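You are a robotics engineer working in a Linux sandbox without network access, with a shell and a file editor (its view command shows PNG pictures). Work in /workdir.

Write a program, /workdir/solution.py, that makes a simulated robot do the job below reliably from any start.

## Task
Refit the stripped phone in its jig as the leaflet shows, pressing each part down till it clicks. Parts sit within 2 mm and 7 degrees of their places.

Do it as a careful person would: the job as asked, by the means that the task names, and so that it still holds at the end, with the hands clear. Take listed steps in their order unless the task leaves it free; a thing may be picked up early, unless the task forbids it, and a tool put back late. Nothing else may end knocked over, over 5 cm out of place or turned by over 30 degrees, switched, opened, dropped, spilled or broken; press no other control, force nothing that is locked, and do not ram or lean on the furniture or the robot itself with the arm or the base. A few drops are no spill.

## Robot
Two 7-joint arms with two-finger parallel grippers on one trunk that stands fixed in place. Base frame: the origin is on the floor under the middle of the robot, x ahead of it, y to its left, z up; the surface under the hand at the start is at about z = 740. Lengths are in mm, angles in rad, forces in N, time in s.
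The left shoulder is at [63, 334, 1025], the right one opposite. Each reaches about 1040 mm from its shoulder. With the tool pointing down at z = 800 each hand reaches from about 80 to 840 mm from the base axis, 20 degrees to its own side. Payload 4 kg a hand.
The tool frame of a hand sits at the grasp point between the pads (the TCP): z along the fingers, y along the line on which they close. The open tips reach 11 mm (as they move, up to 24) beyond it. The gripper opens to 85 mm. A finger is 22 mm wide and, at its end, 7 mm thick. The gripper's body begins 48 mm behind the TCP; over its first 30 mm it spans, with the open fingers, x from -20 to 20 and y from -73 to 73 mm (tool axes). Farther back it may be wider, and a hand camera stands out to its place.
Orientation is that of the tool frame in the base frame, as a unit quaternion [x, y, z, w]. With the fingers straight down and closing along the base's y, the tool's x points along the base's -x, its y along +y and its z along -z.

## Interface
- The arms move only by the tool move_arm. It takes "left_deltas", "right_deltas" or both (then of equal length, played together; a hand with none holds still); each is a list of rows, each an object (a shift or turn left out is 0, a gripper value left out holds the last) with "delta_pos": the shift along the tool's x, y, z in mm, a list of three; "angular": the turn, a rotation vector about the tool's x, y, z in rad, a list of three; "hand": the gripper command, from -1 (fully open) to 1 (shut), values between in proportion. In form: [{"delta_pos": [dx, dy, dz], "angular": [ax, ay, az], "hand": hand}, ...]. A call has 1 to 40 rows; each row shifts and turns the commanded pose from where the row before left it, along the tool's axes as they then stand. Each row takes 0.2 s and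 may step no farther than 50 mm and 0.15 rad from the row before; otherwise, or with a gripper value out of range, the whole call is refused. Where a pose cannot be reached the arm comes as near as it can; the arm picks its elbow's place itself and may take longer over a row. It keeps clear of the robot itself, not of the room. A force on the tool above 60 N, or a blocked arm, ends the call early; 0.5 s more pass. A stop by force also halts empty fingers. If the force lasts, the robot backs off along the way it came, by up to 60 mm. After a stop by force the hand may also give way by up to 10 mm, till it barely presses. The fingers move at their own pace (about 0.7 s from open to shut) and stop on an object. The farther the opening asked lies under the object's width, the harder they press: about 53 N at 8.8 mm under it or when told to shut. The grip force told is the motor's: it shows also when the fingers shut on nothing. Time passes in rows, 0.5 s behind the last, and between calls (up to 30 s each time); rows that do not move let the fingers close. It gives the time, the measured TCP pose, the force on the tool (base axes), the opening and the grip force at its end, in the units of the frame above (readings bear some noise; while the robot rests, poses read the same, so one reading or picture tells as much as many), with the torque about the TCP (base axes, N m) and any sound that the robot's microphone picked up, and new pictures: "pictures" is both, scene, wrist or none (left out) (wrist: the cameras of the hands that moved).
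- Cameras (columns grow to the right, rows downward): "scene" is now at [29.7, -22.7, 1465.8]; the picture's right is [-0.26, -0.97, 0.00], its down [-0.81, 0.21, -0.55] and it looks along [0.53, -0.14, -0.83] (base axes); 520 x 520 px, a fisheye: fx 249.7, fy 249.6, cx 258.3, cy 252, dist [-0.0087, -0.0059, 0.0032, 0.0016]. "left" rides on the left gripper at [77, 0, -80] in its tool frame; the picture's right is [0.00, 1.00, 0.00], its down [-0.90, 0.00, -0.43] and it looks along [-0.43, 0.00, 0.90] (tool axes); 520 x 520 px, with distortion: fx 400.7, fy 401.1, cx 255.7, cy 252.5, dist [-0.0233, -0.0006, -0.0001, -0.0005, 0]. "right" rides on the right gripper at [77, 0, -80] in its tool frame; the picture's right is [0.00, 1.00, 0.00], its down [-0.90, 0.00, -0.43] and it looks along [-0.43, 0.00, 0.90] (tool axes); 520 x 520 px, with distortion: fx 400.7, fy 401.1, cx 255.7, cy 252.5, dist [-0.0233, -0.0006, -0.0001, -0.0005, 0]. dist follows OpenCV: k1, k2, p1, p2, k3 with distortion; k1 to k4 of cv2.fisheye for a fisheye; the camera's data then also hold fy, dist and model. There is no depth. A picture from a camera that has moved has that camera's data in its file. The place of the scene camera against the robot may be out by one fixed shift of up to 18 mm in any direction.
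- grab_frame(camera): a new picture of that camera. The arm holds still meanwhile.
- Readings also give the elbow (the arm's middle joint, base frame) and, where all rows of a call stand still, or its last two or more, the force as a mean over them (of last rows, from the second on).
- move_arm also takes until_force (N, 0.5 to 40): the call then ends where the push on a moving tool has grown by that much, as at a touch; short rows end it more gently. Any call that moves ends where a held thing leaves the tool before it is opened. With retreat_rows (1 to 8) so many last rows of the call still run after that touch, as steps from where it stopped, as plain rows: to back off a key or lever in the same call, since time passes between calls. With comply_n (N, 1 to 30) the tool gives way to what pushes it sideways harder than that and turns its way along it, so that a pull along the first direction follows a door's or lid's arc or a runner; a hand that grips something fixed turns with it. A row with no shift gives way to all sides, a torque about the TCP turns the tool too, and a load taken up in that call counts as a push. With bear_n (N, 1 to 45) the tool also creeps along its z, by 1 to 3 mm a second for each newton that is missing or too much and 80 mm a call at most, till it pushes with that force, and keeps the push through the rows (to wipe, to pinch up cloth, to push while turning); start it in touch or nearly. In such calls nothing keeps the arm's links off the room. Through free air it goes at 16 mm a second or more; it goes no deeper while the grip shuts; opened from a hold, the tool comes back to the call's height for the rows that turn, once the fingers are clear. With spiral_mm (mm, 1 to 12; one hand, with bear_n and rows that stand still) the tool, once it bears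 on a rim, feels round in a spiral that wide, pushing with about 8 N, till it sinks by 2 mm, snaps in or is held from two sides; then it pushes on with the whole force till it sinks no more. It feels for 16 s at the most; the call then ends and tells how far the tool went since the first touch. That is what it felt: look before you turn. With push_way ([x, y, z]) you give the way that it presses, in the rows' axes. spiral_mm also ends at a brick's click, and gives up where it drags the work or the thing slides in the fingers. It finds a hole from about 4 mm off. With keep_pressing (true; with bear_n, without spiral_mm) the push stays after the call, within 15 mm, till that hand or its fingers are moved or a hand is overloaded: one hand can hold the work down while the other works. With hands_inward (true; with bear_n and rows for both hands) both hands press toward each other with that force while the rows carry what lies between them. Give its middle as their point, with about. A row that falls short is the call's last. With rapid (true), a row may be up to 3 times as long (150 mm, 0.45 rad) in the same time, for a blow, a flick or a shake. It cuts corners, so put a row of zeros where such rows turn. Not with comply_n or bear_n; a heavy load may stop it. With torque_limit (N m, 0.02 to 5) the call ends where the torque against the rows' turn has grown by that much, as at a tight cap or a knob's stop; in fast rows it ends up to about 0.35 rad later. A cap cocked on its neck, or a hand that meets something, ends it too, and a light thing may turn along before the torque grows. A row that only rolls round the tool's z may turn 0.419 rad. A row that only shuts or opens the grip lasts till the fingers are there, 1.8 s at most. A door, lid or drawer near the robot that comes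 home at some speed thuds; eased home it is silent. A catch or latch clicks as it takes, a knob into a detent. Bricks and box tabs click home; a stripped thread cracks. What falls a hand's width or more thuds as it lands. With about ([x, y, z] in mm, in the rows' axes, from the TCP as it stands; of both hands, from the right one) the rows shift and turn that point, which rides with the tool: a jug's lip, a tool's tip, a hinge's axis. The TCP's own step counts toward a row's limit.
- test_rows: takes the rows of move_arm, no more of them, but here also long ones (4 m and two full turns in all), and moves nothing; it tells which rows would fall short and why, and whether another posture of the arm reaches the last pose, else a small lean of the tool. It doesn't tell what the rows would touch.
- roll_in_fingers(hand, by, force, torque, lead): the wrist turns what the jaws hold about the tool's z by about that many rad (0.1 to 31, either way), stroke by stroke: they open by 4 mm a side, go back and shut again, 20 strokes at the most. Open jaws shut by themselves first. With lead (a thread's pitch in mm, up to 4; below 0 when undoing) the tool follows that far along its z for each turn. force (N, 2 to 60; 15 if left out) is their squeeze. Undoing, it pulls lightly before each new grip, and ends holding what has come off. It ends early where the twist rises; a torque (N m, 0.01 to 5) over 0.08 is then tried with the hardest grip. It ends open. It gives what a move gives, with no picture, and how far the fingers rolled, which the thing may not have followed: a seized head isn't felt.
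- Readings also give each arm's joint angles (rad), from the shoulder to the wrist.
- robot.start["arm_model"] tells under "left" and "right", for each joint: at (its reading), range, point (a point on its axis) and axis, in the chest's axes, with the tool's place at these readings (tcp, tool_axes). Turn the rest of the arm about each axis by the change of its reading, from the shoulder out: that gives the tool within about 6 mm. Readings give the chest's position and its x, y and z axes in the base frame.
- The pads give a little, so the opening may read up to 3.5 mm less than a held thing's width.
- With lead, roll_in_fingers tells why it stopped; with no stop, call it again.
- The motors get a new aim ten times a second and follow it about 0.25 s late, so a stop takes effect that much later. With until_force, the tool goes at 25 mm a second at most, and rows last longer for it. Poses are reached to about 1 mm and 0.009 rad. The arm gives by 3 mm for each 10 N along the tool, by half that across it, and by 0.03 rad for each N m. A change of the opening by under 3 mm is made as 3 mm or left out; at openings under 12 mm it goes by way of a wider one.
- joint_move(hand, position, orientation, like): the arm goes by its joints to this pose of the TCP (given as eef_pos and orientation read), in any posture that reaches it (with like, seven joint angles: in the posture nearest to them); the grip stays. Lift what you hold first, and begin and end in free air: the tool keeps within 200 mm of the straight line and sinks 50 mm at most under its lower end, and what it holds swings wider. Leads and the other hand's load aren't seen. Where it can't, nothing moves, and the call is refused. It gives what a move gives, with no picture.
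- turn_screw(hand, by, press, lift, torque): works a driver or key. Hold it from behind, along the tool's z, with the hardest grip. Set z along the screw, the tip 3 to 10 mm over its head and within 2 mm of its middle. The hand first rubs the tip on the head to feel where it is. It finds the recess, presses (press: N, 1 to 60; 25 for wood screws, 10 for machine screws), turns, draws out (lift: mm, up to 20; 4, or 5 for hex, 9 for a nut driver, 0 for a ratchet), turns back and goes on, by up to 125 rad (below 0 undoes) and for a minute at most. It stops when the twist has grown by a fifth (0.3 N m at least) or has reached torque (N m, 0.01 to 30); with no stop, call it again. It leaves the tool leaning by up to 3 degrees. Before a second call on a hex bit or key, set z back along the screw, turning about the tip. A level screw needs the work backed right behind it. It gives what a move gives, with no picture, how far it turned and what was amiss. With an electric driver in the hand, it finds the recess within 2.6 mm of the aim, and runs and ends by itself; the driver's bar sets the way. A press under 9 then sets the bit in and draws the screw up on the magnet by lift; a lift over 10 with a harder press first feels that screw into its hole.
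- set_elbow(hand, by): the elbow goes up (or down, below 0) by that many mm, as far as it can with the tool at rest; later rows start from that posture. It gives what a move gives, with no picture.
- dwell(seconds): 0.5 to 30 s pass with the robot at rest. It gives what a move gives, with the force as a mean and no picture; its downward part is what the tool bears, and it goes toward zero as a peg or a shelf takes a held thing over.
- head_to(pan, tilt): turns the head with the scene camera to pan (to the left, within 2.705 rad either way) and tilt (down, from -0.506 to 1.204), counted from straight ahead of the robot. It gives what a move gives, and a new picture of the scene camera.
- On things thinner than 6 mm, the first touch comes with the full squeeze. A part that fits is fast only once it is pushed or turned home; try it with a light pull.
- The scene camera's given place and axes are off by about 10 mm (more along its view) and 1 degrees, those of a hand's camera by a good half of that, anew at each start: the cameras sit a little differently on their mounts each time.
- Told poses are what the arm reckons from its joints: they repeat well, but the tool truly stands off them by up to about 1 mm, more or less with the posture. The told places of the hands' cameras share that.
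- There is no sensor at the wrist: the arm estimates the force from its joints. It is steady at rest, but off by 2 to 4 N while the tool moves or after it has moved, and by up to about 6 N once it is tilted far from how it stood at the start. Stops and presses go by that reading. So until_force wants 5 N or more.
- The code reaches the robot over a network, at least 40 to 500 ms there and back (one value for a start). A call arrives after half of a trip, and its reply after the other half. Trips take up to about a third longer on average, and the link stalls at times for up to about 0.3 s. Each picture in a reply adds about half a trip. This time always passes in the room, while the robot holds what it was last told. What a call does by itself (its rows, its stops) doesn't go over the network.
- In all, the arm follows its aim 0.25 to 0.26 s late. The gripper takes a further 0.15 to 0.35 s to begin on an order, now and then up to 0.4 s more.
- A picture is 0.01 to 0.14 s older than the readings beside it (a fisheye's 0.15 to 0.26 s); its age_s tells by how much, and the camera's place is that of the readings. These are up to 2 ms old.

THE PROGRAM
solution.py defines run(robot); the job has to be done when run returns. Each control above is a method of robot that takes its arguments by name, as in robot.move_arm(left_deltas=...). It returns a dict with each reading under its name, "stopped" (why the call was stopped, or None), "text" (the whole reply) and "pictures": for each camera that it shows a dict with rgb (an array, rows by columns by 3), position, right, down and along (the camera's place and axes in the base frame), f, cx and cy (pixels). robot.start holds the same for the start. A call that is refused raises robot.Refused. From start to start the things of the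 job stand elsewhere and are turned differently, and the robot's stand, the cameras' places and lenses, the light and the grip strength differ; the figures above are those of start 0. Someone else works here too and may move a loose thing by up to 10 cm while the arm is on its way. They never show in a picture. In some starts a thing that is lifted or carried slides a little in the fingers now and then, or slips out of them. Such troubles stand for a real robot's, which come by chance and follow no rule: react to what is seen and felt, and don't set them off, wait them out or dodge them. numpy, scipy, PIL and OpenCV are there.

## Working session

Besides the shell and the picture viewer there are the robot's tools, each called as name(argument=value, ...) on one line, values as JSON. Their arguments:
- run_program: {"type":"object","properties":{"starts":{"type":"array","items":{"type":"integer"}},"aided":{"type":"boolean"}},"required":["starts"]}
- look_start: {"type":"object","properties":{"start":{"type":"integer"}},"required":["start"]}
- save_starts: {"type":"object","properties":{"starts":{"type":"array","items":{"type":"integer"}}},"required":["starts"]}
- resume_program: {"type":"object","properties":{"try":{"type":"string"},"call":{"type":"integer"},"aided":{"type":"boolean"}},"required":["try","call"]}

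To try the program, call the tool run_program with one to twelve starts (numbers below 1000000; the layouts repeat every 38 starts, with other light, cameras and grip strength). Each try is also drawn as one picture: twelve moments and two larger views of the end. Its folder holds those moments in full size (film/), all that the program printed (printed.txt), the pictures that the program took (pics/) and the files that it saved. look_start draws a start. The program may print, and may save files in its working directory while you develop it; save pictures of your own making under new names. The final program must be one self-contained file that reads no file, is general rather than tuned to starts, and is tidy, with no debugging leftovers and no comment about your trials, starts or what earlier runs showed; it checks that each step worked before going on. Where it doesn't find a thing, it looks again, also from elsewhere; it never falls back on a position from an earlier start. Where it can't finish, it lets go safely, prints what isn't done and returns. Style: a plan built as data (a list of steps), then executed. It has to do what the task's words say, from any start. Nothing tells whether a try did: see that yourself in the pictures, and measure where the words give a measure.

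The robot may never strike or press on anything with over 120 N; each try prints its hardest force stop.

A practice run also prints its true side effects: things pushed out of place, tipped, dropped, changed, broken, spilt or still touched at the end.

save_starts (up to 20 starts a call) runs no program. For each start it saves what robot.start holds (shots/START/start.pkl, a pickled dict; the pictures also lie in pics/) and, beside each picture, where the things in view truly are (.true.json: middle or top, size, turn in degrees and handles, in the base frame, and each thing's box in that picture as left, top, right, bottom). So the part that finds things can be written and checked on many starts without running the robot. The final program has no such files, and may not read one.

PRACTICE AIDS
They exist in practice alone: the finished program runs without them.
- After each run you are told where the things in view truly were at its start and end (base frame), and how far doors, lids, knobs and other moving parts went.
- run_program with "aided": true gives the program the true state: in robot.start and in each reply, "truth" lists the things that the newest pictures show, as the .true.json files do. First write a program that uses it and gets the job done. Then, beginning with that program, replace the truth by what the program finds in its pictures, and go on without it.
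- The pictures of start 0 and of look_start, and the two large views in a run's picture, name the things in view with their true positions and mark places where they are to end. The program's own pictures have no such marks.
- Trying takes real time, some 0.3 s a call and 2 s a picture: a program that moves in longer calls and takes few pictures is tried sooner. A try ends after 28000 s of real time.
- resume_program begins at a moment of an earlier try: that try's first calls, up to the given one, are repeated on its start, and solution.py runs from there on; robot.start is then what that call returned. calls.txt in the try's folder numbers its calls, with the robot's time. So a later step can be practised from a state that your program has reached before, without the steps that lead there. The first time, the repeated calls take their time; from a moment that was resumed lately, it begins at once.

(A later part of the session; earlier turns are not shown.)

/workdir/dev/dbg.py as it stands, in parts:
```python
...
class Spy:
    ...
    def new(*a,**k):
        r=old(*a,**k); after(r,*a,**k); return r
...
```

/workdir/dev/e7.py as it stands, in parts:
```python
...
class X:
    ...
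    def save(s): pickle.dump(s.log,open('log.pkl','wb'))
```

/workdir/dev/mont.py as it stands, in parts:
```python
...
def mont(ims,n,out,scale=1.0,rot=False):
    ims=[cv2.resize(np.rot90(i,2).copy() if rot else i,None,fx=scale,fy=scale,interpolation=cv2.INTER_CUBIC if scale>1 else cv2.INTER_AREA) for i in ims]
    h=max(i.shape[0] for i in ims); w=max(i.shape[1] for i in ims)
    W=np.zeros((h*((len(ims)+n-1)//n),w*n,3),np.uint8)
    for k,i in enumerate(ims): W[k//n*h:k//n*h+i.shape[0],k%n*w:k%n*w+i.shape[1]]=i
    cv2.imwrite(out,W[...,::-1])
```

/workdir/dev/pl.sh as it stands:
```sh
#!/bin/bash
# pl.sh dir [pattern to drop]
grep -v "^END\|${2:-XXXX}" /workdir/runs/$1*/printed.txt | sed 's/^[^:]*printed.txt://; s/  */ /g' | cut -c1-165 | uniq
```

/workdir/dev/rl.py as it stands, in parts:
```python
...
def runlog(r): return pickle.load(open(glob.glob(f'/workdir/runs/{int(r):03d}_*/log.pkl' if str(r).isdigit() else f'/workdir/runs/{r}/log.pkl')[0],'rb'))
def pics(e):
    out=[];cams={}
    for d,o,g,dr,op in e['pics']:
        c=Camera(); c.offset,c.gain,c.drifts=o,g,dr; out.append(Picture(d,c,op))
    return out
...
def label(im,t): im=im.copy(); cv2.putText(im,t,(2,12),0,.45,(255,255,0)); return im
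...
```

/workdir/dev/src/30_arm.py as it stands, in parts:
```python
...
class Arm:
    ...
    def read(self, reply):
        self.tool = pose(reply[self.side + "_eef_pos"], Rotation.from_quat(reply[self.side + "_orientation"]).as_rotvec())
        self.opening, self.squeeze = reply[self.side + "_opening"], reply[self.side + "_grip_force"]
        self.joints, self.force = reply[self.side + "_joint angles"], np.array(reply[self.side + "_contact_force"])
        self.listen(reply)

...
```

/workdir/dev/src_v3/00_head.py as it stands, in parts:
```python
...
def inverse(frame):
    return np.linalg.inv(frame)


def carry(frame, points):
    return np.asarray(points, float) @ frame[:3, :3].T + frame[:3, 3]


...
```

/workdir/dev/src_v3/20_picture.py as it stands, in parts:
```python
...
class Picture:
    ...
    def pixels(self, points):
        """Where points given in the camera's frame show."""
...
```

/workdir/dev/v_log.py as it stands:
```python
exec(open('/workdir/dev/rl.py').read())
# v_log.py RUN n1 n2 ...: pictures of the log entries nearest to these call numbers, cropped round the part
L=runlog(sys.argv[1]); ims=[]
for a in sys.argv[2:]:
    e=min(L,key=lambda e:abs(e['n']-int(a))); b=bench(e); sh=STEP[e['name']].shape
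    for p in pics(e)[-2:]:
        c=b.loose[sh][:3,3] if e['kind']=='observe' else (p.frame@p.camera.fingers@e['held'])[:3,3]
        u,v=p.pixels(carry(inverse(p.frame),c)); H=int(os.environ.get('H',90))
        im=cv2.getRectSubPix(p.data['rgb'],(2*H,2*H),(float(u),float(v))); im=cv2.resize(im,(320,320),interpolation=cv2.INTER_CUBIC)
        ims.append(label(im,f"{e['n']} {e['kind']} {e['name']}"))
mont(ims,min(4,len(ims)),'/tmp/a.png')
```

```bash
cd /workdir; dev/pl.sh 035_start196 "bear F" | awk '/main board: clicked/{f=1} /GAVE|Traceback/{f=0} f' | sed 's/phone (.*t0) true/true/' | grep -v "choose" | head -120
```

```text
main board: clicked home
[348] measure camera clamp 0.71 (633.5,198.5,752.1 y87.2 t0) true(634,198,752 y-93 t0) 
[348] MAKE camera clamp seat
[348] TRICK flip camera clamp
[353] grip 13.4 -> 17.7 25.8N z 779.5
[357] feel F6 False miss [-0.35 0.25 0.49] z 769.9
[360] after true(510,-1,745 y-134 t109) (511.4,2.0,766.3 y45.1 t109)
[368] measure camera clamp 0.09 (477.7,-33.5,746.7 y44.4 t14) true(510,-1,745 y-134 t109) 
[368] lead camera clamp None true(510,-1,745 y-134 t109)
[384] survey 4 pictures
[384] lead camera clamp (494.0,-16.1,740.2 y44.1 t0) true(510,-1,745 y-134 t109) 0.83
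[390] measure camera clamp 0.61 (493.4,-17.1,740.4 y44.5 t0) true(510,-1,745 y-134 t109) 
[390] MAKE camera clamp seat
[395] feel F6 True miss [0. 0.44 8.44] z 764.8
[399] grip 13.4 -> 17.7 25.4N z 766.6
[402] held 0.30 shift [ 0.36 -0.53 0.04] turn [-0.1 -0.1 -0.3] true(648,-1,773 y-90 t179) misfit 0.41
[406] feel F6 True miss [ 0.04 0.26 11.74] z 793.6
[407] held 0.47 shift [4.46 0.53 0.45] turn [ 0.1 -0.3 -0.3] true(648,-2,767 y-90 t180) misfit 4.85
[409] feel F6 True miss [ 0.09 -0.17 13.41] z 795.2
[410] held 0.45 shift [-0.19 -0.45 -0.02] turn [-0.1 0.1 0.7] true(648,-7,769 y-90 t180) misfit 0.33
[413] feel F6 True miss [ 0.25 0.04 13.4 ] z 795.1
[414] held 0.44 shift [-0.17 -0.04 -0.02] turn [-0.1 0.3 -0.3] true(648,-6,769 y-90 t180) misfit 0.10
[419] feel F6 True miss [ 0.07 -0.09 13.08] z 794.9
[420] held 0.48 shift [-0.12 0.07 -0.01] turn [-0.1 0.6 -0. ] true(648,-6,768 y-90 t179) misfit 0.42
[423] after true(649,-6,767 y-90 t177) (647.9,-2.5,767.8 y-90.0 t1)
[431] measure camera clamp 0.63 (647.6,-6.4,763.7 y90.1 t5) true(649,-6,767 y-90 t177) rel(4.22,-0.36,1.11 y-0.2 t5.5)
[431] MAKE camera clamp aside
[436] feel F6 True miss [0.39 0.26 8.25] z 787.0
[440] grip 13.4 -> 17.7 25.9N z 788.2
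[444] feel F6 True miss [-0.26 -0.26 3.34] z 764.1
[447] after true(510,0,740 y-91 t180) (509.8,-0.3,739.3 y89.7 t3)
[455] measure camera clamp 0.48 (509.4,3.0,739.8 y90.0 t0) true(510,0,740 y-91 t180) 
[455] MAKE camera clamp seat
[460] feel F6 True miss [0.28 0.82 8.47] z 764.7
[464] grip 13.4 -> 17.7 25.3N z 766.2
[467] held 0.55 shift [ 1.86 -0.52 -0.18] turn [-0.1 1.3 -0.5] true(647,-6,774 y-90 t180) misfit 1.99
[471] feel F6 True miss [ 0.38 0.53 11.91] z 793.4
[472] held 0.60 shift [-0.98 0.01 0.12] turn [-0. -0.4 0.1] true(649,-8,767 y-90 t177) misfit 0.86
[477] feel F6 True miss [ 0.24 -0.21 11.92] z 793.5
[478] held 0.57 shift [ 0.04 -0.02 -0. ] turn [-0.2 0. -0.2] true(648,-7,767 y-90 t177) misfit 0.25
[481] feel F6 True miss [ 0.12 0.15 11.71] z 793.3
[482] held 0.57 shift [-0.14 0.07 0.02] turn [ 0. -0.4 -0.1] true(648,-6,767 y-90 t177) misfit 0.27
[485] feel F6 True miss [-0.11 0.13 11.75] z 793.4
[486] held 0.57 shift [-0.18 -0.04 0.02] turn [ 0. -0.4 0.2] true(648,-6,767 y-91 t177) misfit 0.32
[489] after true(648,-6,767 y-91 t177) (647.8,-2.2,767.3 y-90.1 t1)
[497] measure camera clamp 0.62 (647.9,-6.9,763.2 y89.5 t4) true(648,-6,767 y-91 t177) rel(4.41,0.13,0.62 y-0.7 t4.0)
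[503] measure camera clamp 0.67 (649.2,-7.3,763.3 y89.2 t6) true(648,-6,767 y-91 t177) rel(4.15,0.57,1.11 y-1.1 t5.9)
[503] MAKE camera clamp aside
[510] feel F6 True miss [0.11 0.48 7.7 ] z 786.3
[518] grip 13.4 -> 18.0 25.6N z 787.7
[522] feel F6 True miss [0.17 0.08 3.85] z 765.2
[525] after true(510,1,744 y-90 t175) (510.1,-0.0,739.8 y89.9 t2)
[533] measure camera clamp 0.55 (510.5,-0.4,738.2 y90.2 t0) true(510,1,744 y-90 t175) 
[533] MAKE camera clamp seat
[538] feel F6 True miss [ 0.62 -0.01 8.61] z 764.8
[542] grip 13.4 -> 17.7 25.2N z 766.0
[545] held 0.54 shift [ 3.36 -0.48 -0.33] turn [-0.2 1.4 -0.3] true(648,-1,773 y-90 t180) misfit 3.60
[547] feel F6 True miss [ 0.42 -0. 12.61] z 793.8
[548] held 0.60 shift [-0.58 0.08 0.07] turn [-0. -0.2 0.2] true(648,2,767 y-90 t178) misfit 0.42
[553] feel F6 True miss [ 0.54 0.12 12.24] z 793.5
[554] held 0.59 shift [-0.11 -0.02 0.01] turn [-0.1 -0.3 0.1] true(649,2,767 y-90 t177) misfit 0.72
[557] feel F6 True miss [-0.2 -0.35 12.26] z 793.5
[558] held 0.60 shift [-0.06 0.04 0.01] turn [-0. -0.2 -0.1] true(648,1,767 y-90 t178) misfit 0.19
[561] feel F6 True miss [ 0.1 0.31 13.87] z 795.0
[562] held 0.53 shift [ 1.4 -0.1 -0.16] turn [-0. 0.6 0.1] true(648,1,767 y-90 t177) misfit 1.04
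[565] after true(648,1,767 y-90 t177) (648.8,-4.6,767.4 y-90.2 t1)
[573] measure camera clamp 0.67 (648.6,1.2,763.0 y90.1 t4) true(648,1,767 y-90 t177) rel(-4.78,0.03,0.79 y-0.0 t3.8)
[581] measure camera clamp 0.64 (647.7,1.3,764.1 y90.1 t0) true(648,1,767 y-90 t177) rel(-4.38,-0.12,1.69 y0.3 t0.0)
[581] MAKE camera clamp seat
[585] feel F6 True miss [ 0.68 -0.6 5.35] z 784.8
[588] grip 13.4 -> 17.7 25.3N z 787.8
[591] held 0.61 shift [-3.13 0.06 0. ] turn [0. 0.7 0.2] true(648,-2,778 y-90 t177) misfit 2.54
[593] feel F6 True miss [0.19 0.36 8.42] z 789.5
[594] held 0.56 shift [ 1.89 -0.04 -0.02] turn [ 0.1 0.1 -0.2] true(648,-4,768 y-90 t176) misfit 1.54
[598] feel F6 True miss [0.45 0.47 6.89] z 787.8
[599] held 0.56 shift [-0.05 0.01 0. ] turn [0. 0.1 0.1] true(648,-3,767 y-90 t177) misfit 0.72
[602] after true(648,-3,767 y-90 t180) (647.8,-2.2,762.5 y-90.3 t0)
[608] measure camera clamp 0.60 (647.9,-3.0,762.3 y-90.2 t0) true(648,-3,767 y-90 t180) rel(0.31,-0.09,-0.23 y-0.1 t0.0)
[608] MAKE camera clamp press
[616] feel F8 True miss [ 1.75 -0.41 11.93] z 795.2
[621] move_arm [] stopped in row 4 (left hand): the force on the tool passed its limit at 60 N (the readings are from after the stop); the commanded pose is now the 
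camera clamp: it does not click
[623] after true(649,-2,774 y-90 t178) (647.9,-3.0,762.3 y-90.2 t0)
[631] measure camera clamp 0.16 (647.6,-4.2,768.0 y89.6 t0) true(648,-2,776 y-90 t180) rel(2.16,-0.36,5.19 y-0.4 t0.0)
[631] lead camera clamp None true(648,-2,776 y-90 t180)
[645] move_arm ['heard: thud'] None
[646] move_arm ['heard: thud, thud'] None
[655] survey 8 pictures
[655] lead camera clamp None true(460,705,2 y-16 t165)
[697] survey 18 pictures
[697] lead ribbon (623.8,-313.9,752.2 y79.5 t0) true(623,-314,752 y-101 t0) 0.79
[697] lead battery (563.8,-272.4,752.2 y-100.7 t0) true(563,-272,752 y-101 t0) 0.84
[697] lead speaker (474.4,-350.6,752.2 y79.5 t0) true(473,-351,752 y-101 t0) 0.92
[697] lead charging board (620.2,-305.7,745.2 y-131.3 t0) true(619,-306,745 y-132 t0) 0.61
[697] lead plug guard (489.3,-105.9,740.2 y20.6 t0) true(488,-107,740 y-160 t0) 0.93 0.51 0.44
[697] lead camera clamp (583.3,-267.1,753.8 y79.1 t0) true(460,705,2 y-16 t165) 0.27
[703] measure battery 0.73 (563.3,-271.8,751.4 y-100.6 t0) true(563,-272,752 y-101 t0) 
[703] MAKE battery aside
[712] grip 59.3 -> 63.9 25.8N z 771.3
[713] move_arm [] stopped in row 4 (right hand): the held thing left the tool; the commanded pose is now the measured one
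battery: the right arm: stopped in row 4 (right hand): the held thing left the tool; the commanded pose is now the measured one
[715] after true(562,-271,752 y-101 t0) (564.2,-271.8,761.1 y-100.7 t0)
```

```bash
cd /workdir; H=110 python3 dev/v_log.py 035_start196 348 390 455 533; cp /tmp/a.png /tmp/b.png;  H=200 python3 dev/v_log.py 035_start205 677 727 762 783; python3 -c "
from PIL import Image
a=Image.open('/tmp/b.png');b=Image.open('/tmp/a.png');c=Image.new('RGB',(1280,1280));c.paste(a,(0,0));c.paste(b,(0,640));c.save('/tmp/a.png')"; cat dev/src/25_finding.py | sed -n 1,75p
```

```text
# ---------------------------------------------------------------- finding things

def balance(camera, pictures):
    """Set the camera's gains so that the mat, which fills most of these pictures, gets its own colour."""
    rgb = np.concatenate([picture.data["rgb"][:320:4, ::4].reshape(-1, 3) for picture in pictures])
    red, green, blue = rgb.T + 15.0
    greenish = rgb[(red < 0.89 * green) & (blue < 1.05 * green) & (green > 55)]
    camera.gain = np.float32(COLOURS["mat"][0] / np.median(greenish if len(greenish) else rgb, 0))


def find_fingers(camera, pictures):
    """Place the camera roughly by the fingers, which alone stay dark in all these pictures.

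    Gives the picture of the brightest values and the fingers' outline."""
    hand = Picture({**pictures[0].data, "rgb": np.max([p.data["rgb"] for p in pictures], 0)}, camera, pictures[0].opening)
    outline, nominal = Fingers(hand.opening), inverse(CAMERA_MOUNT)
    points = carry(nominal, outline.edges[0][::2])
    way = hand.pixels(carry(nominal, (outline.edges[0] + outline.edges[1])[::2])) - hand.pixels(points)
    outward = 3 * np.c_[way[:, 1], -way[:, 0]] / norm(way)[:, None]
    shifts = np.mgrid[-15:15.1, -15:15.1, -24:24.1:2].reshape(3, -1).T
    pixels, light = hand.pixels(points + shifts[:, None]), np.minimum(hand.image.mean(2), 110)
    contrast = np.sqrt(np.maximum(sample(light, pixels + outward) - sample(light, pixels - outward), 0))
    camera.offset = pose(-shifts[(contrast * hand.within(pixels, 4)).sum(1).argmax()])
    return hand, outline


def calibrate(hand, pictures, phone, leeway):
    """Learn how a camera sits: its place from the fingers, its turn from close pictures of the phone.

    The phone's height is known to within the leeway.  Gives its pose and the smallest share of edges that is met."""
    camera = pictures[0].camera
    fingers = camera.fingers
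    phone = Chart(pictures, phone, (220, 140), 1.0).spot(PHONE, yaws=np.arange(-10, 11) * 0.01)[0][1]

    def poses(values):
        camera.offset = inverse(fingers @ nudge(values) @ CAMERA_MOUNT)
        return [camera.fingers] + [inverse(picture.frame) @ phone @ nudge(values[6:]) for picture in pictures]

    values, shares = adjust([hand] + [(picture, PHONE) for picture in pictures], poses,
                            [2, 2, 2, .01, .01, .01, 2, 2, leeway, .002, .002, .02], (8, 6, 4, 3, 2, 1.5, 1.5))
    poses(values)
    return phone @ nudge(values[6:]), shares.min()


Find = namedtuple("Find", "score place")
NOTHING = Find(0.0, None)
SURE = 0.45     # a find with this score is taken to be the thing


def best_of(finds):
    return max(finds, key=lambda find: find.score, default=NOTHING)


def distinct(finds):
    """The finds without those that lie where an earlier one does."""
    kept = []
    for find in finds:
        kept += [find] * all(norm((find.place - other.place)[:2, 3]) > 15 for other in kept)
    return kept


def blend(shares, weights):
    """A mean that any poor share pulls down."""
    return math.exp(np.average(np.log(np.add(shares, 0.03)), weights=np.add(weights, 1e-9))) - 0.03


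def likeness(picture, shape, place, cover):
    """How well the colours of the shape's top agree with the picture, and what share of the top shows."""
    points, colours, room = shape.paint
    seen = inverse(picture.frame) @ place
    pixels = picture.pixels(carry(seen, points))
    shown = picture.within(pixels, 2) & ~shape.solids.hide(points, inverse(seen)[:3, 3], -0.1)
    shown &= ~picture.hidden(carry(seen, points), [thing for thing in cover if thing[0] is not shape])
    values = tones(sample(picture.image, pixels))
    sharp = shown * np.minimum(1, room / (3 * picture.grain_at(seen))) ** 2
```

View /tmp/a.png

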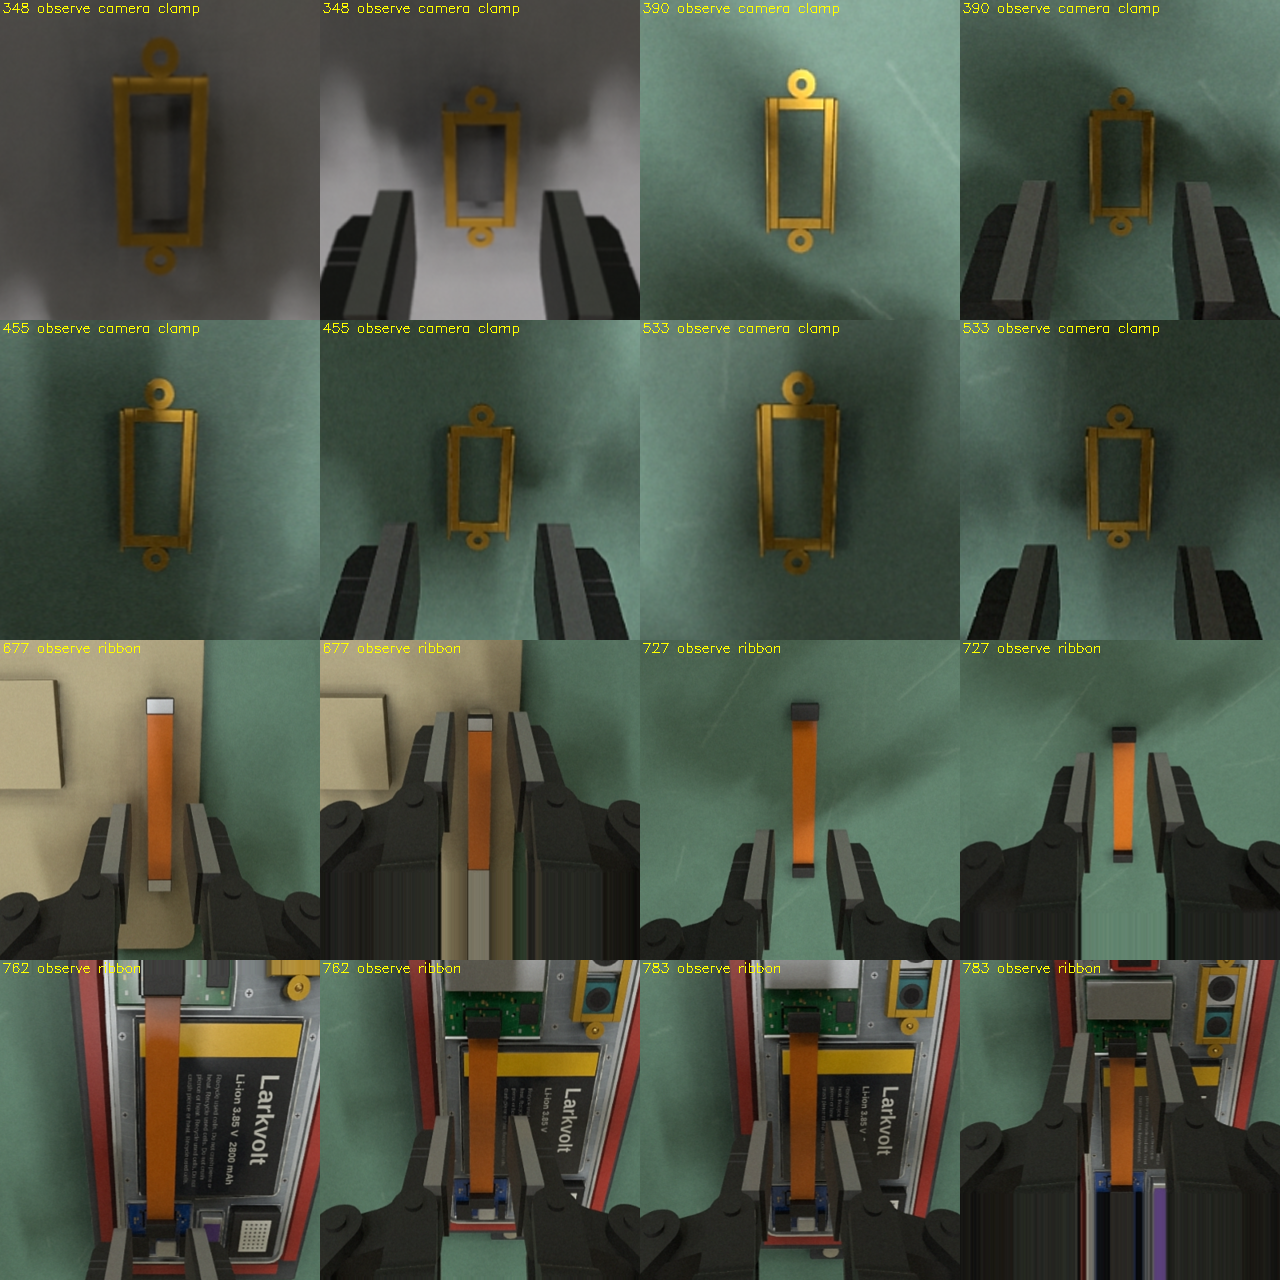

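```bash
cd /workdir; sed -n 75,120p dev/src/25_finding.py; cat dev/src/10_shape.py
```

```text
    sharp = shown * np.minimum(1, room / (3 * picture.grain_at(seen))) ** 2
    areas = {colour: sharp * (colours == colour) + 1e-9 for colour in shape.colours}
    scores = [blend([min(1, np.average(agreement(values, colour, shade), weights=area) / 0.8) for colour, area in areas.items()],
                    [area.sum() ** 0.5 for area in areas.values()]) for shade in SHADES]
    return max(scores) * shown.any(), shown.mean()


def fit_shape(pictures, shape, start, spread, cover, reaches=(7, 5, 3.5, 2.5, 2)):
    """Fit a shape to pictures from a rough pose, and score the fit from 0 to 1."""
    frames = [inverse(picture.frame) for picture in pictures]
    values, shares = adjust([(picture, shape) for picture in pictures],
                            lambda values: [frame @ start @ nudge(values) for frame in frames], spread, reaches, cover)
    place = start @ nudge(values)
    colour, shown = np.array([likeness(picture, shape, place, cover) for picture in pictures]).T
    edges = (shares * shown).sum() / (shown.sum() + 1e-9)
    return Find(edges * colour.max() ** 0.5 * min(1.0, shown.max() + 0.3), place)


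def measure(pictures, shape, guess, cover, doubt):
    """Find a part near a guess in close pictures, however it lies; doubt(pose) is taken off the score of a pose."""
    middle, spreads = carry(guess, (0, 0, shape.height / 2)), {False: [2, 2, 4, 1e-4, 1e-4, 0.1], True: [2, 2, 4, 0.15, 0.15, 0.1]}

    def starts(model, leans, rises, reach):
        spots = []
        for lean, rise, picture in product(leans, rises, pictures):
            plane = pose(middle + rise * UP, (*lean, 0)) @ pose(UP * (model.face - model.height / 2))
            spots += Chart([picture], plane, [shape.size.max() + 2 * reach] * 2, max(0.7, shape.size.max() / 25)).spot(model)
        return [place for _, place in sorted(spots, key=lambda spot: -spot[0])[:max(3, len(spots) // 4)]]

    def fit(model, places, askew, own=np.eye(4)):
        finds = [fit_shape(pictures, model, place, spreads[askew], cover) for place in places]
        return best_of(Find(score - doubt(place @ own), place @ own) for score, place in finds)

    level = [flat(*(middle - UP * shape.height / 2), yaw_of(guess))]
    best = fit(shape, level + starts(shape, [(0, 0)], (-5, 0, 5), 25), False)
    if best.score > 0.4:
        middle, level = carry(best.place, (0, 0, shape.height / 2)), [best.place]
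    leans = [tilt * np.array([math.cos(way), math.sin(way)]) for tilt in (0.35, 0.75) for way in np.arange(8) * PI / 4]
    best = best_of([best, fit(shape, level + [guess] + starts(shape, leans, (0,), 14), True)])
    if best.score < 0.5:
        finds = [(fit(model, starts(model, [(0, 0)], (0,), 14), False, own), model, own) for model, own in shape.tumbled]
        find, model, own = max(finds, key=lambda entry: entry[0].score)
        best = best_of([best, find, fit(model, starts(model, leans[:8], (0,), 10), True, own)])
    return best
# ---------------------------------------------------------------- shapes

Piece = namedtuple("Piece", "colour outline low high solid")
GROUNDS = ("mat", "grey", "beige")     # the colours that parts lie on


def prism(colour, outline, z):
    """A solid over this range of heights; with a single height, a mark painted on a face."""
    low, high = z if isinstance(z, tuple) else (z, z)
    return Piece(colour, np.array(outline, float), low, high, high > low)


def block(colour, x, y, z):
    return prism(colour, [(x[0], y[0]), (x[1], y[0]), (x[1], y[1]), (x[0], y[1])], z)


def disc(colour, x, y, radius, z):
    angles = np.arange(16) * PI / 8
    return prism(colour, np.c_[np.cos(angles), np.sin(angles)] * radius * 1.02 + (x, y), z)


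def span(middle, size):
    return middle - size / 2, middle + size / 2


class Boxes:
    """Solid boxes, each given by its lower and upper corner in one frame."""

    def __init__(self, corners):
        self.corners = np.array(corners, float).reshape(-1, 2, 3)

    @cached_property
    def vertices(self):
        """The eight corners of each box."""
        return np.stack([self.corners[:, ends, (0, 1, 2)] for ends in np.ndindex(2, 2, 2)], 1)

    def hold(self, points):
        """Which points lie inside a box."""
        return ((points[:, None] > self.corners[:, 0]) & (points[:, None] < self.corners[:, 1])).all(2).any(1)

    def hide(self, points, eye, margin):
        """Which points the boxes, grown by the margin, hide from the eye."""
        ray = (eye - points + 1e-9)[:, None]
        one = (self.corners[:, 0] - margin - points[:, None]) / ray
        two = (self.corners[:, 1] + margin - points[:, None]) / ray
        enter, leave = np.minimum(one, two).max(2), np.maximum(one, two).min(2)
        return ((enter < leave) & (leave > 0) & (enter < 1)).any(1)

    def skin(self, step):
        """Points spread over the faces of the boxes."""
        points = []
        for low, high in self.corners:
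            axes = [np.linspace(a, b, 2 + int((b - a) / step)) for a, b in zip(low, high)]
            grid = np.stack(np.meshgrid(*axes), -1).reshape(-1, 3)
            points.append(grid[(np.isclose(grid, low) | np.isclose(grid, high)).any(1)])
        return np.concatenate(points)


class Shape:
    """A thing made of pieces, with its origin under its middle; later pieces cover earlier ones."""

    def __init__(self, *pieces, rounding=0.0, symmetry=1, grounds=GROUNDS):
        self.pieces, self.rounding, self.symmetry, self.grounds = pieces, rounding, symmetry, grounds
        self.colours = sorted({piece.colour for piece in pieces})
        self.solids = Boxes([[(*p.outline.min(0), p.low), (*p.outline.max(0), p.high)] for p in pieces if p.solid])
        corners = np.concatenate([p.outline for p in pieces])
        self.low, self.high = corners.min(0), corners.max(0)
        self.size = self.high - self.low
        self.height = max(p.high for p in pieces)
        index, height = self.top(self.low + self.size * np.mgrid[0.025:1:0.05, 0.025:1:0.05].reshape(2, -1).T)
        self.face = height[index >= 0].mean()

    def top(self, places):
        """The uppermost piece at each place (-1: none) and its height."""
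        index, height = np.full(len(places), -1), np.full(len(places), -1e3)
        for number, piece in enumerate(self.pieces):
            side = np.roll(piece.outline, -1, 0) - piece.outline
            away = places[:, None] - piece.outline
            inside = (side[:, 0] * away[..., 1] >= side[:, 1] * away[..., 0]).all(1) & (piece.high >= height - 0.01)
            index[inside], height[inside] = number, piece.high
        return index, height

    @cached_property
    def paint(self):
        """Points on the top, their colours, and how far they lie from the nearest edge."""
        places = self.low + self.size * np.mgrid[0.02:1:0.04, 0.02:1:0.04].reshape(2, -1).T
        index, height = self.top(places)
        room = norm(places[:, None] - self.edges[0][:, :2]).min(1)
        clear = (index >= 0) & (room > 0.5)
        return np.c_[places, height][clear], np.array([self.pieces[number].colour for number in index[clear]]), room[clear]

    @cached_property
    def tumbled(self):
        """The thing upside down and on its broad sides: each as a shape, with the thing's own pose in that shape's frame."""
        turns = [(PI, 0, 0)] + [np.roll((side * PI / 2, 0, 0), axis) * (1, 1, 0) for axis in (0, 1) for side in (-1, 1)
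                                if self.size[1 - axis] < 4 * self.height and (side > 0 or self.symmetry == 1)]
        result = []
        for turn in turns:
            corners = np.sort(carry(pose(turn=turn), self.solids.corners), 1)
            shift = -np.r_[(corners[:, 0, :2].min(0) + corners[:, 1, :2].max(0)) / 2, corners[:, 0, 2].min()]
            pieces = [block(piece.colour, *map(tuple, box.T))
                      for piece, box in zip([piece for piece in self.pieces if piece.solid], corners + shift)]
            result.append((Shape(*sorted(pieces, key=lambda piece: piece.high), rounding=self.rounding), pose(shift, turn)))
        return result

    @cached_property
    def edges(self):
        """Points on the edges, their directions, their weights and the step of colour across them."""
        step = max(0.8, self.size.sum() / 110)
        rows = []
        for number, piece in enumerate(self.pieces):
            for start, end in zip(piece.outline, np.roll(piece.outline, -1, 0)):
                length = norm(end - start)
                along = (end - start) / length
                out = np.array([along[1], -along[0]])
                spare = min(max(0.7, self.rounding), length / 2) if len(piece.outline) == 4 else length / 2
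                places = start + along * np.linspace(spare, length - spare, 1 + int((length - 2 * spare) / step))[:, None]
                inner, outer = self.top(places - 0.2 * out), self.top(places + 0.2 * out)
                for place, own, other, level in zip(places, inner[0], outer[0], outer[1]):
                    beside = self.pieces[other].colour if other >= 0 and abs(level - piece.high) < 0.9 else None
                    if own != number or beside == piece.colour or not (beside or piece.solid) or level > piece.high:
                        continue
                    change = np.subtract(COLOURS[piece.colour][0], COLOURS[beside][0]) if beside else np.zeros(3)
                    rows.append([*place, piece.high, *along, 0, 1.0, *change / max(norm(change), 1e-9)])
                    if piece.high - piece.low > 1.5 and level <= piece.low + 0.1:
                        rows.append([*place, piece.low, *along, 0, 0.25, 0, 0, 0])
        rows = np.array(rows)
        return rows[:, :3], rows[:, 3:6], rows[:, 6], rows[:, 7:]

    @lru_cache(maxsize=None)
    def pattern(self, cell):
        """The look from above as weights on a chart's layers: one for each colour, two for edges."""
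        rim = max(2.5, 1.5 * cell)
        half = int((norm(np.maximum(-self.low, self.high)) + 2 * rim) / cell)
        fine = (np.arange(3 * (2 * half + 1)) - 3 * half - 1) * cell / 3
        index = self.top(np.stack(np.meshgrid(fine, fine), -1).reshape(-1, 2))[0].reshape(len(fine), -1)
        away = cv2.distanceTransform((index < 0).astype(np.uint8), cv2.DIST_L2, 3) * cell / 3
        layers = []
        for colour in self.colours:
            own = np.isin(index, [n for n, piece in enumerate(self.pieces) if piece.colour == colour])
            near = cv2.distanceTransform((~own).astype(np.uint8), cv2.DIST_L2, 3) * cell / 3
            ring = (away > 0.5 * rim) & (near < 1.8 * rim)
            layers.append((own / max(own.sum(), 1) ** 0.5, ring))
        inside, outside = sum(own.sum() for own, _ in layers), sum(ring.sum() for _, ring in layers)
        layers = [cv2.resize(own / inside - 0.6 * ring / outside, (2 * half + 1,) * 2, interpolation=cv2.INTER_AREA) * 9
                  for own, ring in layers]
        points, along, weight, _ = (values[self.edges[2] == 1] for values in self.edges)
        columns, rows = np.round(points[:, :2] / cell + half).astype(int).T
        for part in (along[:, 1] ** 2 - along[:, 0] ** 2, -2 * along[:, 0] * along[:, 1]):
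            layers.append(np.zeros_like(layers[0]))
            np.add.at(layers[-1], (rows, columns), part / len(points))
        return np.dstack(layers).astype(np.float32)

    def turned_pattern(self, cell, yaw):
        layers = self.pattern(cell)
        half = len(layers) // 2
        spin = cv2.getRotationMatrix2D((half, half), -math.degrees(yaw), 1)
        layers = np.dstack([cv2.warpAffine(layer, spin, layer.shape) for layer in np.moveaxis(layers, 2, 0)])
        layers[..., -2:] = layers[..., -2:] @ flat(0, 0, 0, 2 * yaw)[:2, :2].T
        return layers
```

```bash
cd /workdir; sed -n 1,40p dev/src/15_models.py; sed -n 60,216p dev/src/20_picture.py
```

```text
# ---------------------------------------------------------------- the hand

CAMERA_MOUNT = np.array([[0, -0.9025, -0.4308, 77], [1, 0, 0, 0], [0, -0.4308, 0.9025, -80], [0, 0, 0, 1]])


def tip_depth(opening):
    """How far the finger tips reach beyond the TCP: they swing on links 57.5 mm long."""
    return math.sqrt(57.5 ** 2 - (opening / 2 - 5.5) ** 2) - 33.0


@lru_cache(maxsize=None)
def gripper(opening):
    """The fingers and their links, in the tool's frame."""
    half, tip = opening / 2, tip_depth(opening)
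    one = [[(-11, half, tip - 37.5), (11, half + 7, tip)],
           [(-8, half + 7, tip - 37.5), (8, half + 13, tip - 4)],
           [(-19, half - 2, tip - 60), (19, half + 31, tip - 34)]]
    return Boxes(one + [[(low[0], -high[1], low[2]), (high[0], -low[1], high[2])] for low, high in one])


@lru_cache(maxsize=None)
def hand_skin(opening, play):
    """Points on the hand's outside, with the fingers anywhere between this opening and a wider one."""
    narrow, wide = gripper(opening).corners, gripper(opening + play).corners
    swept = np.stack([np.minimum(narrow, wide)[:, 0], np.maximum(narrow, wide)[:, 1]], 1)
    pads = Boxes(swept[[0, 1, 3, 4]]).skin(2.5)
    body = Boxes([*swept[[2, 5]], [(-20, -68, -80), (20, 68, -48)], [(-52, -45, -120), (45, 45, -48)],
                  [(40, -22, -115), (97, 22, -70)], [(-48, -48, -260), (85, 48, -120)]])
    return np.r_[pads[pads[:, 2] > tip_depth(opening) - 11], body.skin(16)]


class Fingers:
    """The outline of the finger pads against the table, as the hand's camera sees it."""
    solids = Boxes([])

    def __init__(self, opening):
        half, tip = opening / 2, tip_depth(opening)
        rows = []
        for side in (-1, 1):
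            rows += [(-10.6, side * half, z, 0, 0, side) for z in np.arange(tip - 26, tip - 5)]
        screens += [(shape.solids, inverse(place) @ self.frame, 0.0) for shape, place in things]
        hidden = np.zeros(len(points), bool)
        for boxes, frame, margin in screens:
            local, bounds = carry(frame, points), Boxes([boxes.corners.min((0, 1)), boxes.corners.max((0, 1))])
            near = np.flatnonzero(bounds.hide(local, frame[:3, 3], margin))
            for first in range(0, len(near), 3000):
                batch = near[first:first + 3000]
                hidden[batch] |= boxes.hide(local[batch], frame[:3, 3], margin)
        return hidden


SHADES = (0.0, 0.2, 0.4, 0.6)     # how much darker things may look, on a log scale


def tones(rgb):
    """Brightness on a log scale, and a vector whose direction is the hue and whose length is the saturation."""
    red, green, blue = np.moveaxis(np.asarray(rgb, np.float32), -1, 0)
    light = (red + green + blue) / 3 + 10
    return np.stack([np.log(light), (red - green) / 2 ** 0.5 / light, (red + green - 2 * blue) / 6 ** 0.5 / light], -1)


def agreement(values, colour, shade=0.0):
    """How well tones, taken in a shade that deep, agree with a colour: from 0 to 1."""
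    rgb, lights, saturations = COLOURS[colour]
    hue = tones(rgb)[1:] / norm(tones(rgb)[1:])
    light, along, across = values[..., 0] + shade, values[..., 1:] @ hue, values[..., 1] * hue[1] - values[..., 2] * hue[0]
    usual = np.clip(along, *saturations)
    misses = ((light - np.clip(light, *np.log(np.add(lights, 10)).tolist())) / 0.13) ** 2
    misses += ((along - usual) ** 2 + across ** 2) / (0.03 + 0.1 * usual + 1.5 * np.exp(-light)) ** 2
    return 1 / (1 + misses / 8) ** 2


class Chart:
    """Pictures laid out on a plane, a cell to a pixel; each cell comes from the picture that sees it best."""

    def __init__(self, pictures, plane, size, cell, cover=()):
        self.plane, self.cell = plane, cell
        self.axes = [np.arange(-int(s / 2 / cell), int(s / 2 / cell) + 1) * cell for s in size]
        grid = np.stack(np.meshgrid(*self.axes, 0.0), -1).reshape(-1, 3)
        rgb, nearest = np.zeros((len(grid), 3), np.float32), np.full(len(grid), np.inf)
        for picture in pictures:
            points = carry(inverse(picture.frame) @ plane, grid)
            pixels, distance = picture.pixels(points), norm(points)
            use = np.flatnonzero(picture.within(pixels, 1) & (distance < nearest))
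            use = use[~picture.hidden(points[use], cover)]
            if len(use):
                blur = 0.4 * cell * picture.data["f"] / np.median(distance[use])
                rgb[use], nearest[use] = sample(cv2.GaussianBlur(picture.image, (0, 0), blur), pixels[use]), distance[use]
        self.rgb = rgb.reshape(len(self.axes[1]), -1, 3)
        self.seen = np.isfinite(nearest).reshape(self.rgb.shape[:2])
        self.tones, self.matches, self.grounds = tones(self.rgb), {}, {}
        self.shade = max(SHADES, key=lambda shade: sum(agreement(self.tones[::4, ::4], colour, shade).sum() for colour in GROUNDS))

    def match(self, colour):
        if colour not in self.matches:
            self.matches[colour] = self.seen * agreement(self.tones, colour, self.shade)
        return self.matches[colour]

    def ground(self, colour):
        """The match with a colour, where much of it lies around."""
        if colour not in self.grounds:
            around, seen = (cv2.blur(np.float32(layer), (int(60 / self.cell) | 1,) * 2) for layer in (self.match(colour), self.seen))
            self.grounds[colour] = self.match(colour) * np.clip(around / (seen + 1e-3) / 0.15 - 0.7, 0, 1)
        return self.grounds[colour]

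    @cached_property
    def grain(self):
        """How strongly, and which way, the colour changes at each cell."""
        light = np.log(self.rgb + 40)
        dx, dy = cv2.Sobel(light, -1, 1, 0) / 8, cv2.Sobel(light, -1, 0, 1) / 8
        xx, yy, xy = (cv2.GaussianBlur((a * b).sum(2), (0, 0), 0.6) for a, b in ((dx, dx), (dy, dy), (dx, dy)))
        scale = cv2.erode(self.seen.astype(np.uint8), np.ones((5, 5))) / (xx + yy + 0.05 ** 2)
        return [(xx - yy) * scale, 2 * xy * scale]

    def spot(self, shape, count=1, yaws=None):
        """The best places for a shape lying with its top in the plane, as (score, pose)."""
        if yaws is None:
            steps = max(6, round(norm(shape.size) * 1.2 / self.cell / shape.symmetry))
            yaws = np.arange(steps) * 2 * PI / shape.symmetry / steps
        ground = np.max([self.ground(colour) for colour in shape.grounds], 0)
        layers = np.dstack([self.match(colour) - ground for colour in shape.colours] + self.grain).astype(np.float32)
        half = len(shape.pattern(self.cell)) // 2
        layers = np.pad(layers, ((half, half), (half, half), (0, 0)))
        best, turns, found = np.full(self.seen.shape, -9, np.float32), np.zeros(self.seen.shape), []
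        for yaw in yaws:
            scores = cv2.matchTemplate(layers, shape.turned_pattern(self.cell, yaw), cv2.TM_CCORR)
            turns[scores > best], best = yaw, np.maximum(best, scores)
        for _ in range(count):
            row, column = np.unravel_index(best.argmax(), best.shape)
            place = flat(self.axes[0][column], self.axes[1][row], -shape.face, turns[row, column])
            found.append((float(best[row, column]), self.plane @ place))
            cv2.circle(best, (int(column), int(row)), int(0.6 * shape.size.max() / self.cell), -9.0, -1)
        return found


def find_edges(picture, shape, seen, reach, cover=()):
    """Look for the shape's visible edges within reach (pixels) of where the pose 'seen' puts them.

    Gives the edges' points, their normals in the picture, where along these they were found,
    their weights, their strengths (about 0 to 1), and whether they lie between two known colours."""
    points, along, weight, change = shape.edges
    eye = inverse(seen)[:3, 3]
    in_camera = carry(seen, points)
    pixels = picture.pixels(in_camera)
    keep = picture.within(pixels, reach + 3) & ~shape.solids.hide(points, eye, -0.12)
    if not isinstance(shape, Fingers):
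        keep &= ~picture.hidden(in_camera, [thing for thing in cover if thing[0] is not shape])
    points, weight, change, pixels = points[keep], weight[keep], change[keep], pixels[keep]
    way = picture.pixels(carry(seen, points + 0.5 * along[keep])) - pixels
    way /= norm(way)[:, None] + 1e-9
    normal = np.c_[way[:, 1], -way[:, 0]]
    if not len(points):
        return points, normal, weight, weight, weight, change.any(1)
    steps = np.arange(-reach - 1.5, reach + 1.6, 0.5)
    line = pixels[:, None] + steps[:, None] * normal[:, None]
    profile = sum(sample(picture.image, line + side * way[:, None]) for side in (-1, 0, 1)) / 3
    slope = profile[:, 4:] - profile[:, :-4]
    rise = np.where(change.any(1)[:, None], np.maximum((slope * change[:, None]).sum(2), 0), norm(slope))
    steps = steps[2:-2]
    peak = (rise[:, 1:-1] >= rise[:, :-2]) & (rise[:, 1:-1] > rise[:, 2:])
    merit = peak * np.sqrt(rise[:, 1:-1]) * np.exp(-0.5 * (steps[1:-1] / reach) ** 2)
    rows, best = np.arange(len(points)), merit.argmax(1) + 1
    before, at, after = rise[rows, best - 1], rise[rows, best], rise[rows, best + 1]
    shift = steps[best] + 0.25 * np.clip((before - after) / np.minimum(before - 2 * at + after, -1e-6), -1, 1)
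    strength = peak.any(1) * at ** 2 / (at ** 2 + 14.0 ** 2)
    return points, normal, (pixels * normal).sum(1) + shift, weight, strength, change.any(1)


def adjust(views, poses, spread, reaches=(4, 3, 2, 1.5), cover=()):
    """Fit unknowns, each within about its spread of 0, so that shapes lie on the edges in pictures.

    views lists (picture, shape); poses(values) gives each shape's pose in that picture's camera.
    Gives the values and, for each view, the share of the visible edges that is met."""
    spread = np.array(spread, float)
    values = np.zeros(len(spread))
    for reach in reaches:
        found = [find_edges(picture, shape, seen, reach, cover) for (picture, shape), seen in zip(views, poses(values))]

        def misses(trial):
            return np.concatenate([(picture.pixels(carry(seen, points)) * normal).sum(1) - target for
                                   (picture, _), seen, (points, normal, target, *_) in zip(views, poses(trial), found)])

        miss = misses(values)
        slopes = np.stack([misses(values + 1e-4 * unit * spread) - miss for unit in np.eye(len(spread))], 1) / 1e-4
        trust = np.concatenate([weight * strength for *_, weight, strength, _ in found])
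        change = np.zeros(len(spread))
        for _ in range(4):
            weighted = slopes.T * trust / (1 + ((miss + slopes @ change) / (0.3 * reach)) ** 2) ** 2
            change = -np.linalg.solve(weighted @ slopes + np.eye(len(spread)), weighted @ miss + values / spread)
        values = values + change * spread
    shares = []
    for (picture, _), seen, (points, normal, target, weight, strength, marked) in zip(views, poses(values), found):
        miss = (picture.pixels(carry(seen, points)) * normal).sum(1) - target
        met = weight * strength * np.exp(-0.5 * miss ** 2 / (0.6 ** 2 + (0.25 / picture.grain_at(seen)) ** 2))
        kinds = [marked, ~marked]
        shares.append(blend([met[kind].sum() / (weight[kind].sum() + 2) for kind in kinds], [weight[kind].sum() for kind in kinds]))
    return values, np.array(shares)
```

```bash
cd /workdir; cat > /tmp/z.py <<'E'
exec(open('/workdir/dev/rl.py').read())
ims=[]
for run,n in (('035_start196',368),('035_start196',390),('035_start196',455),('035_start196',431)):
    L=runlog(run); e=min(L,key=lambda e:abs(e['n']-n)); t=e['truth']['camera clamp']; print(n,t['centre'],t['foot_top_z'],t['tilt'],t.get('size'))
    for p in pics(e)[-2:]:
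        c=np.array(t['centre'],float) if n not in(368,390) else np.array([494,-16,742.])
        u,v=p.pixels(carry(inverse(p.frame),c))
        im=cv2.getRectSubPix(p.data['rgb'],(80,130),(float(u),float(v))); im=cv2.resize(im,(320,520),interpolation=cv2.INTER_CUBIC)
        ims.append(label(np.clip(im*(110/im.mean()),0,255).astype(np.uint8),str(n)))
mont(ims,4,'/tmp/a.png')
E
python3 /tmp/z.py
```

```text
368 [510.0, -1.0, 768.0] [745.0, 792.0] 109 [47.0, 18.0, 5.0]
390 [510.0, -1.0, 768.0] [745.0, 792.0] 109 [47.0, 18.0, 5.0]
455 [510.0, 0.0, 743.0] [740.0, 745.0] 180 [47.0, 18.0, 5.0]
431 [649.0, -6.0, 771.0] [767.0, 774.0] 177 [47.0, 18.0, 5.0]
```

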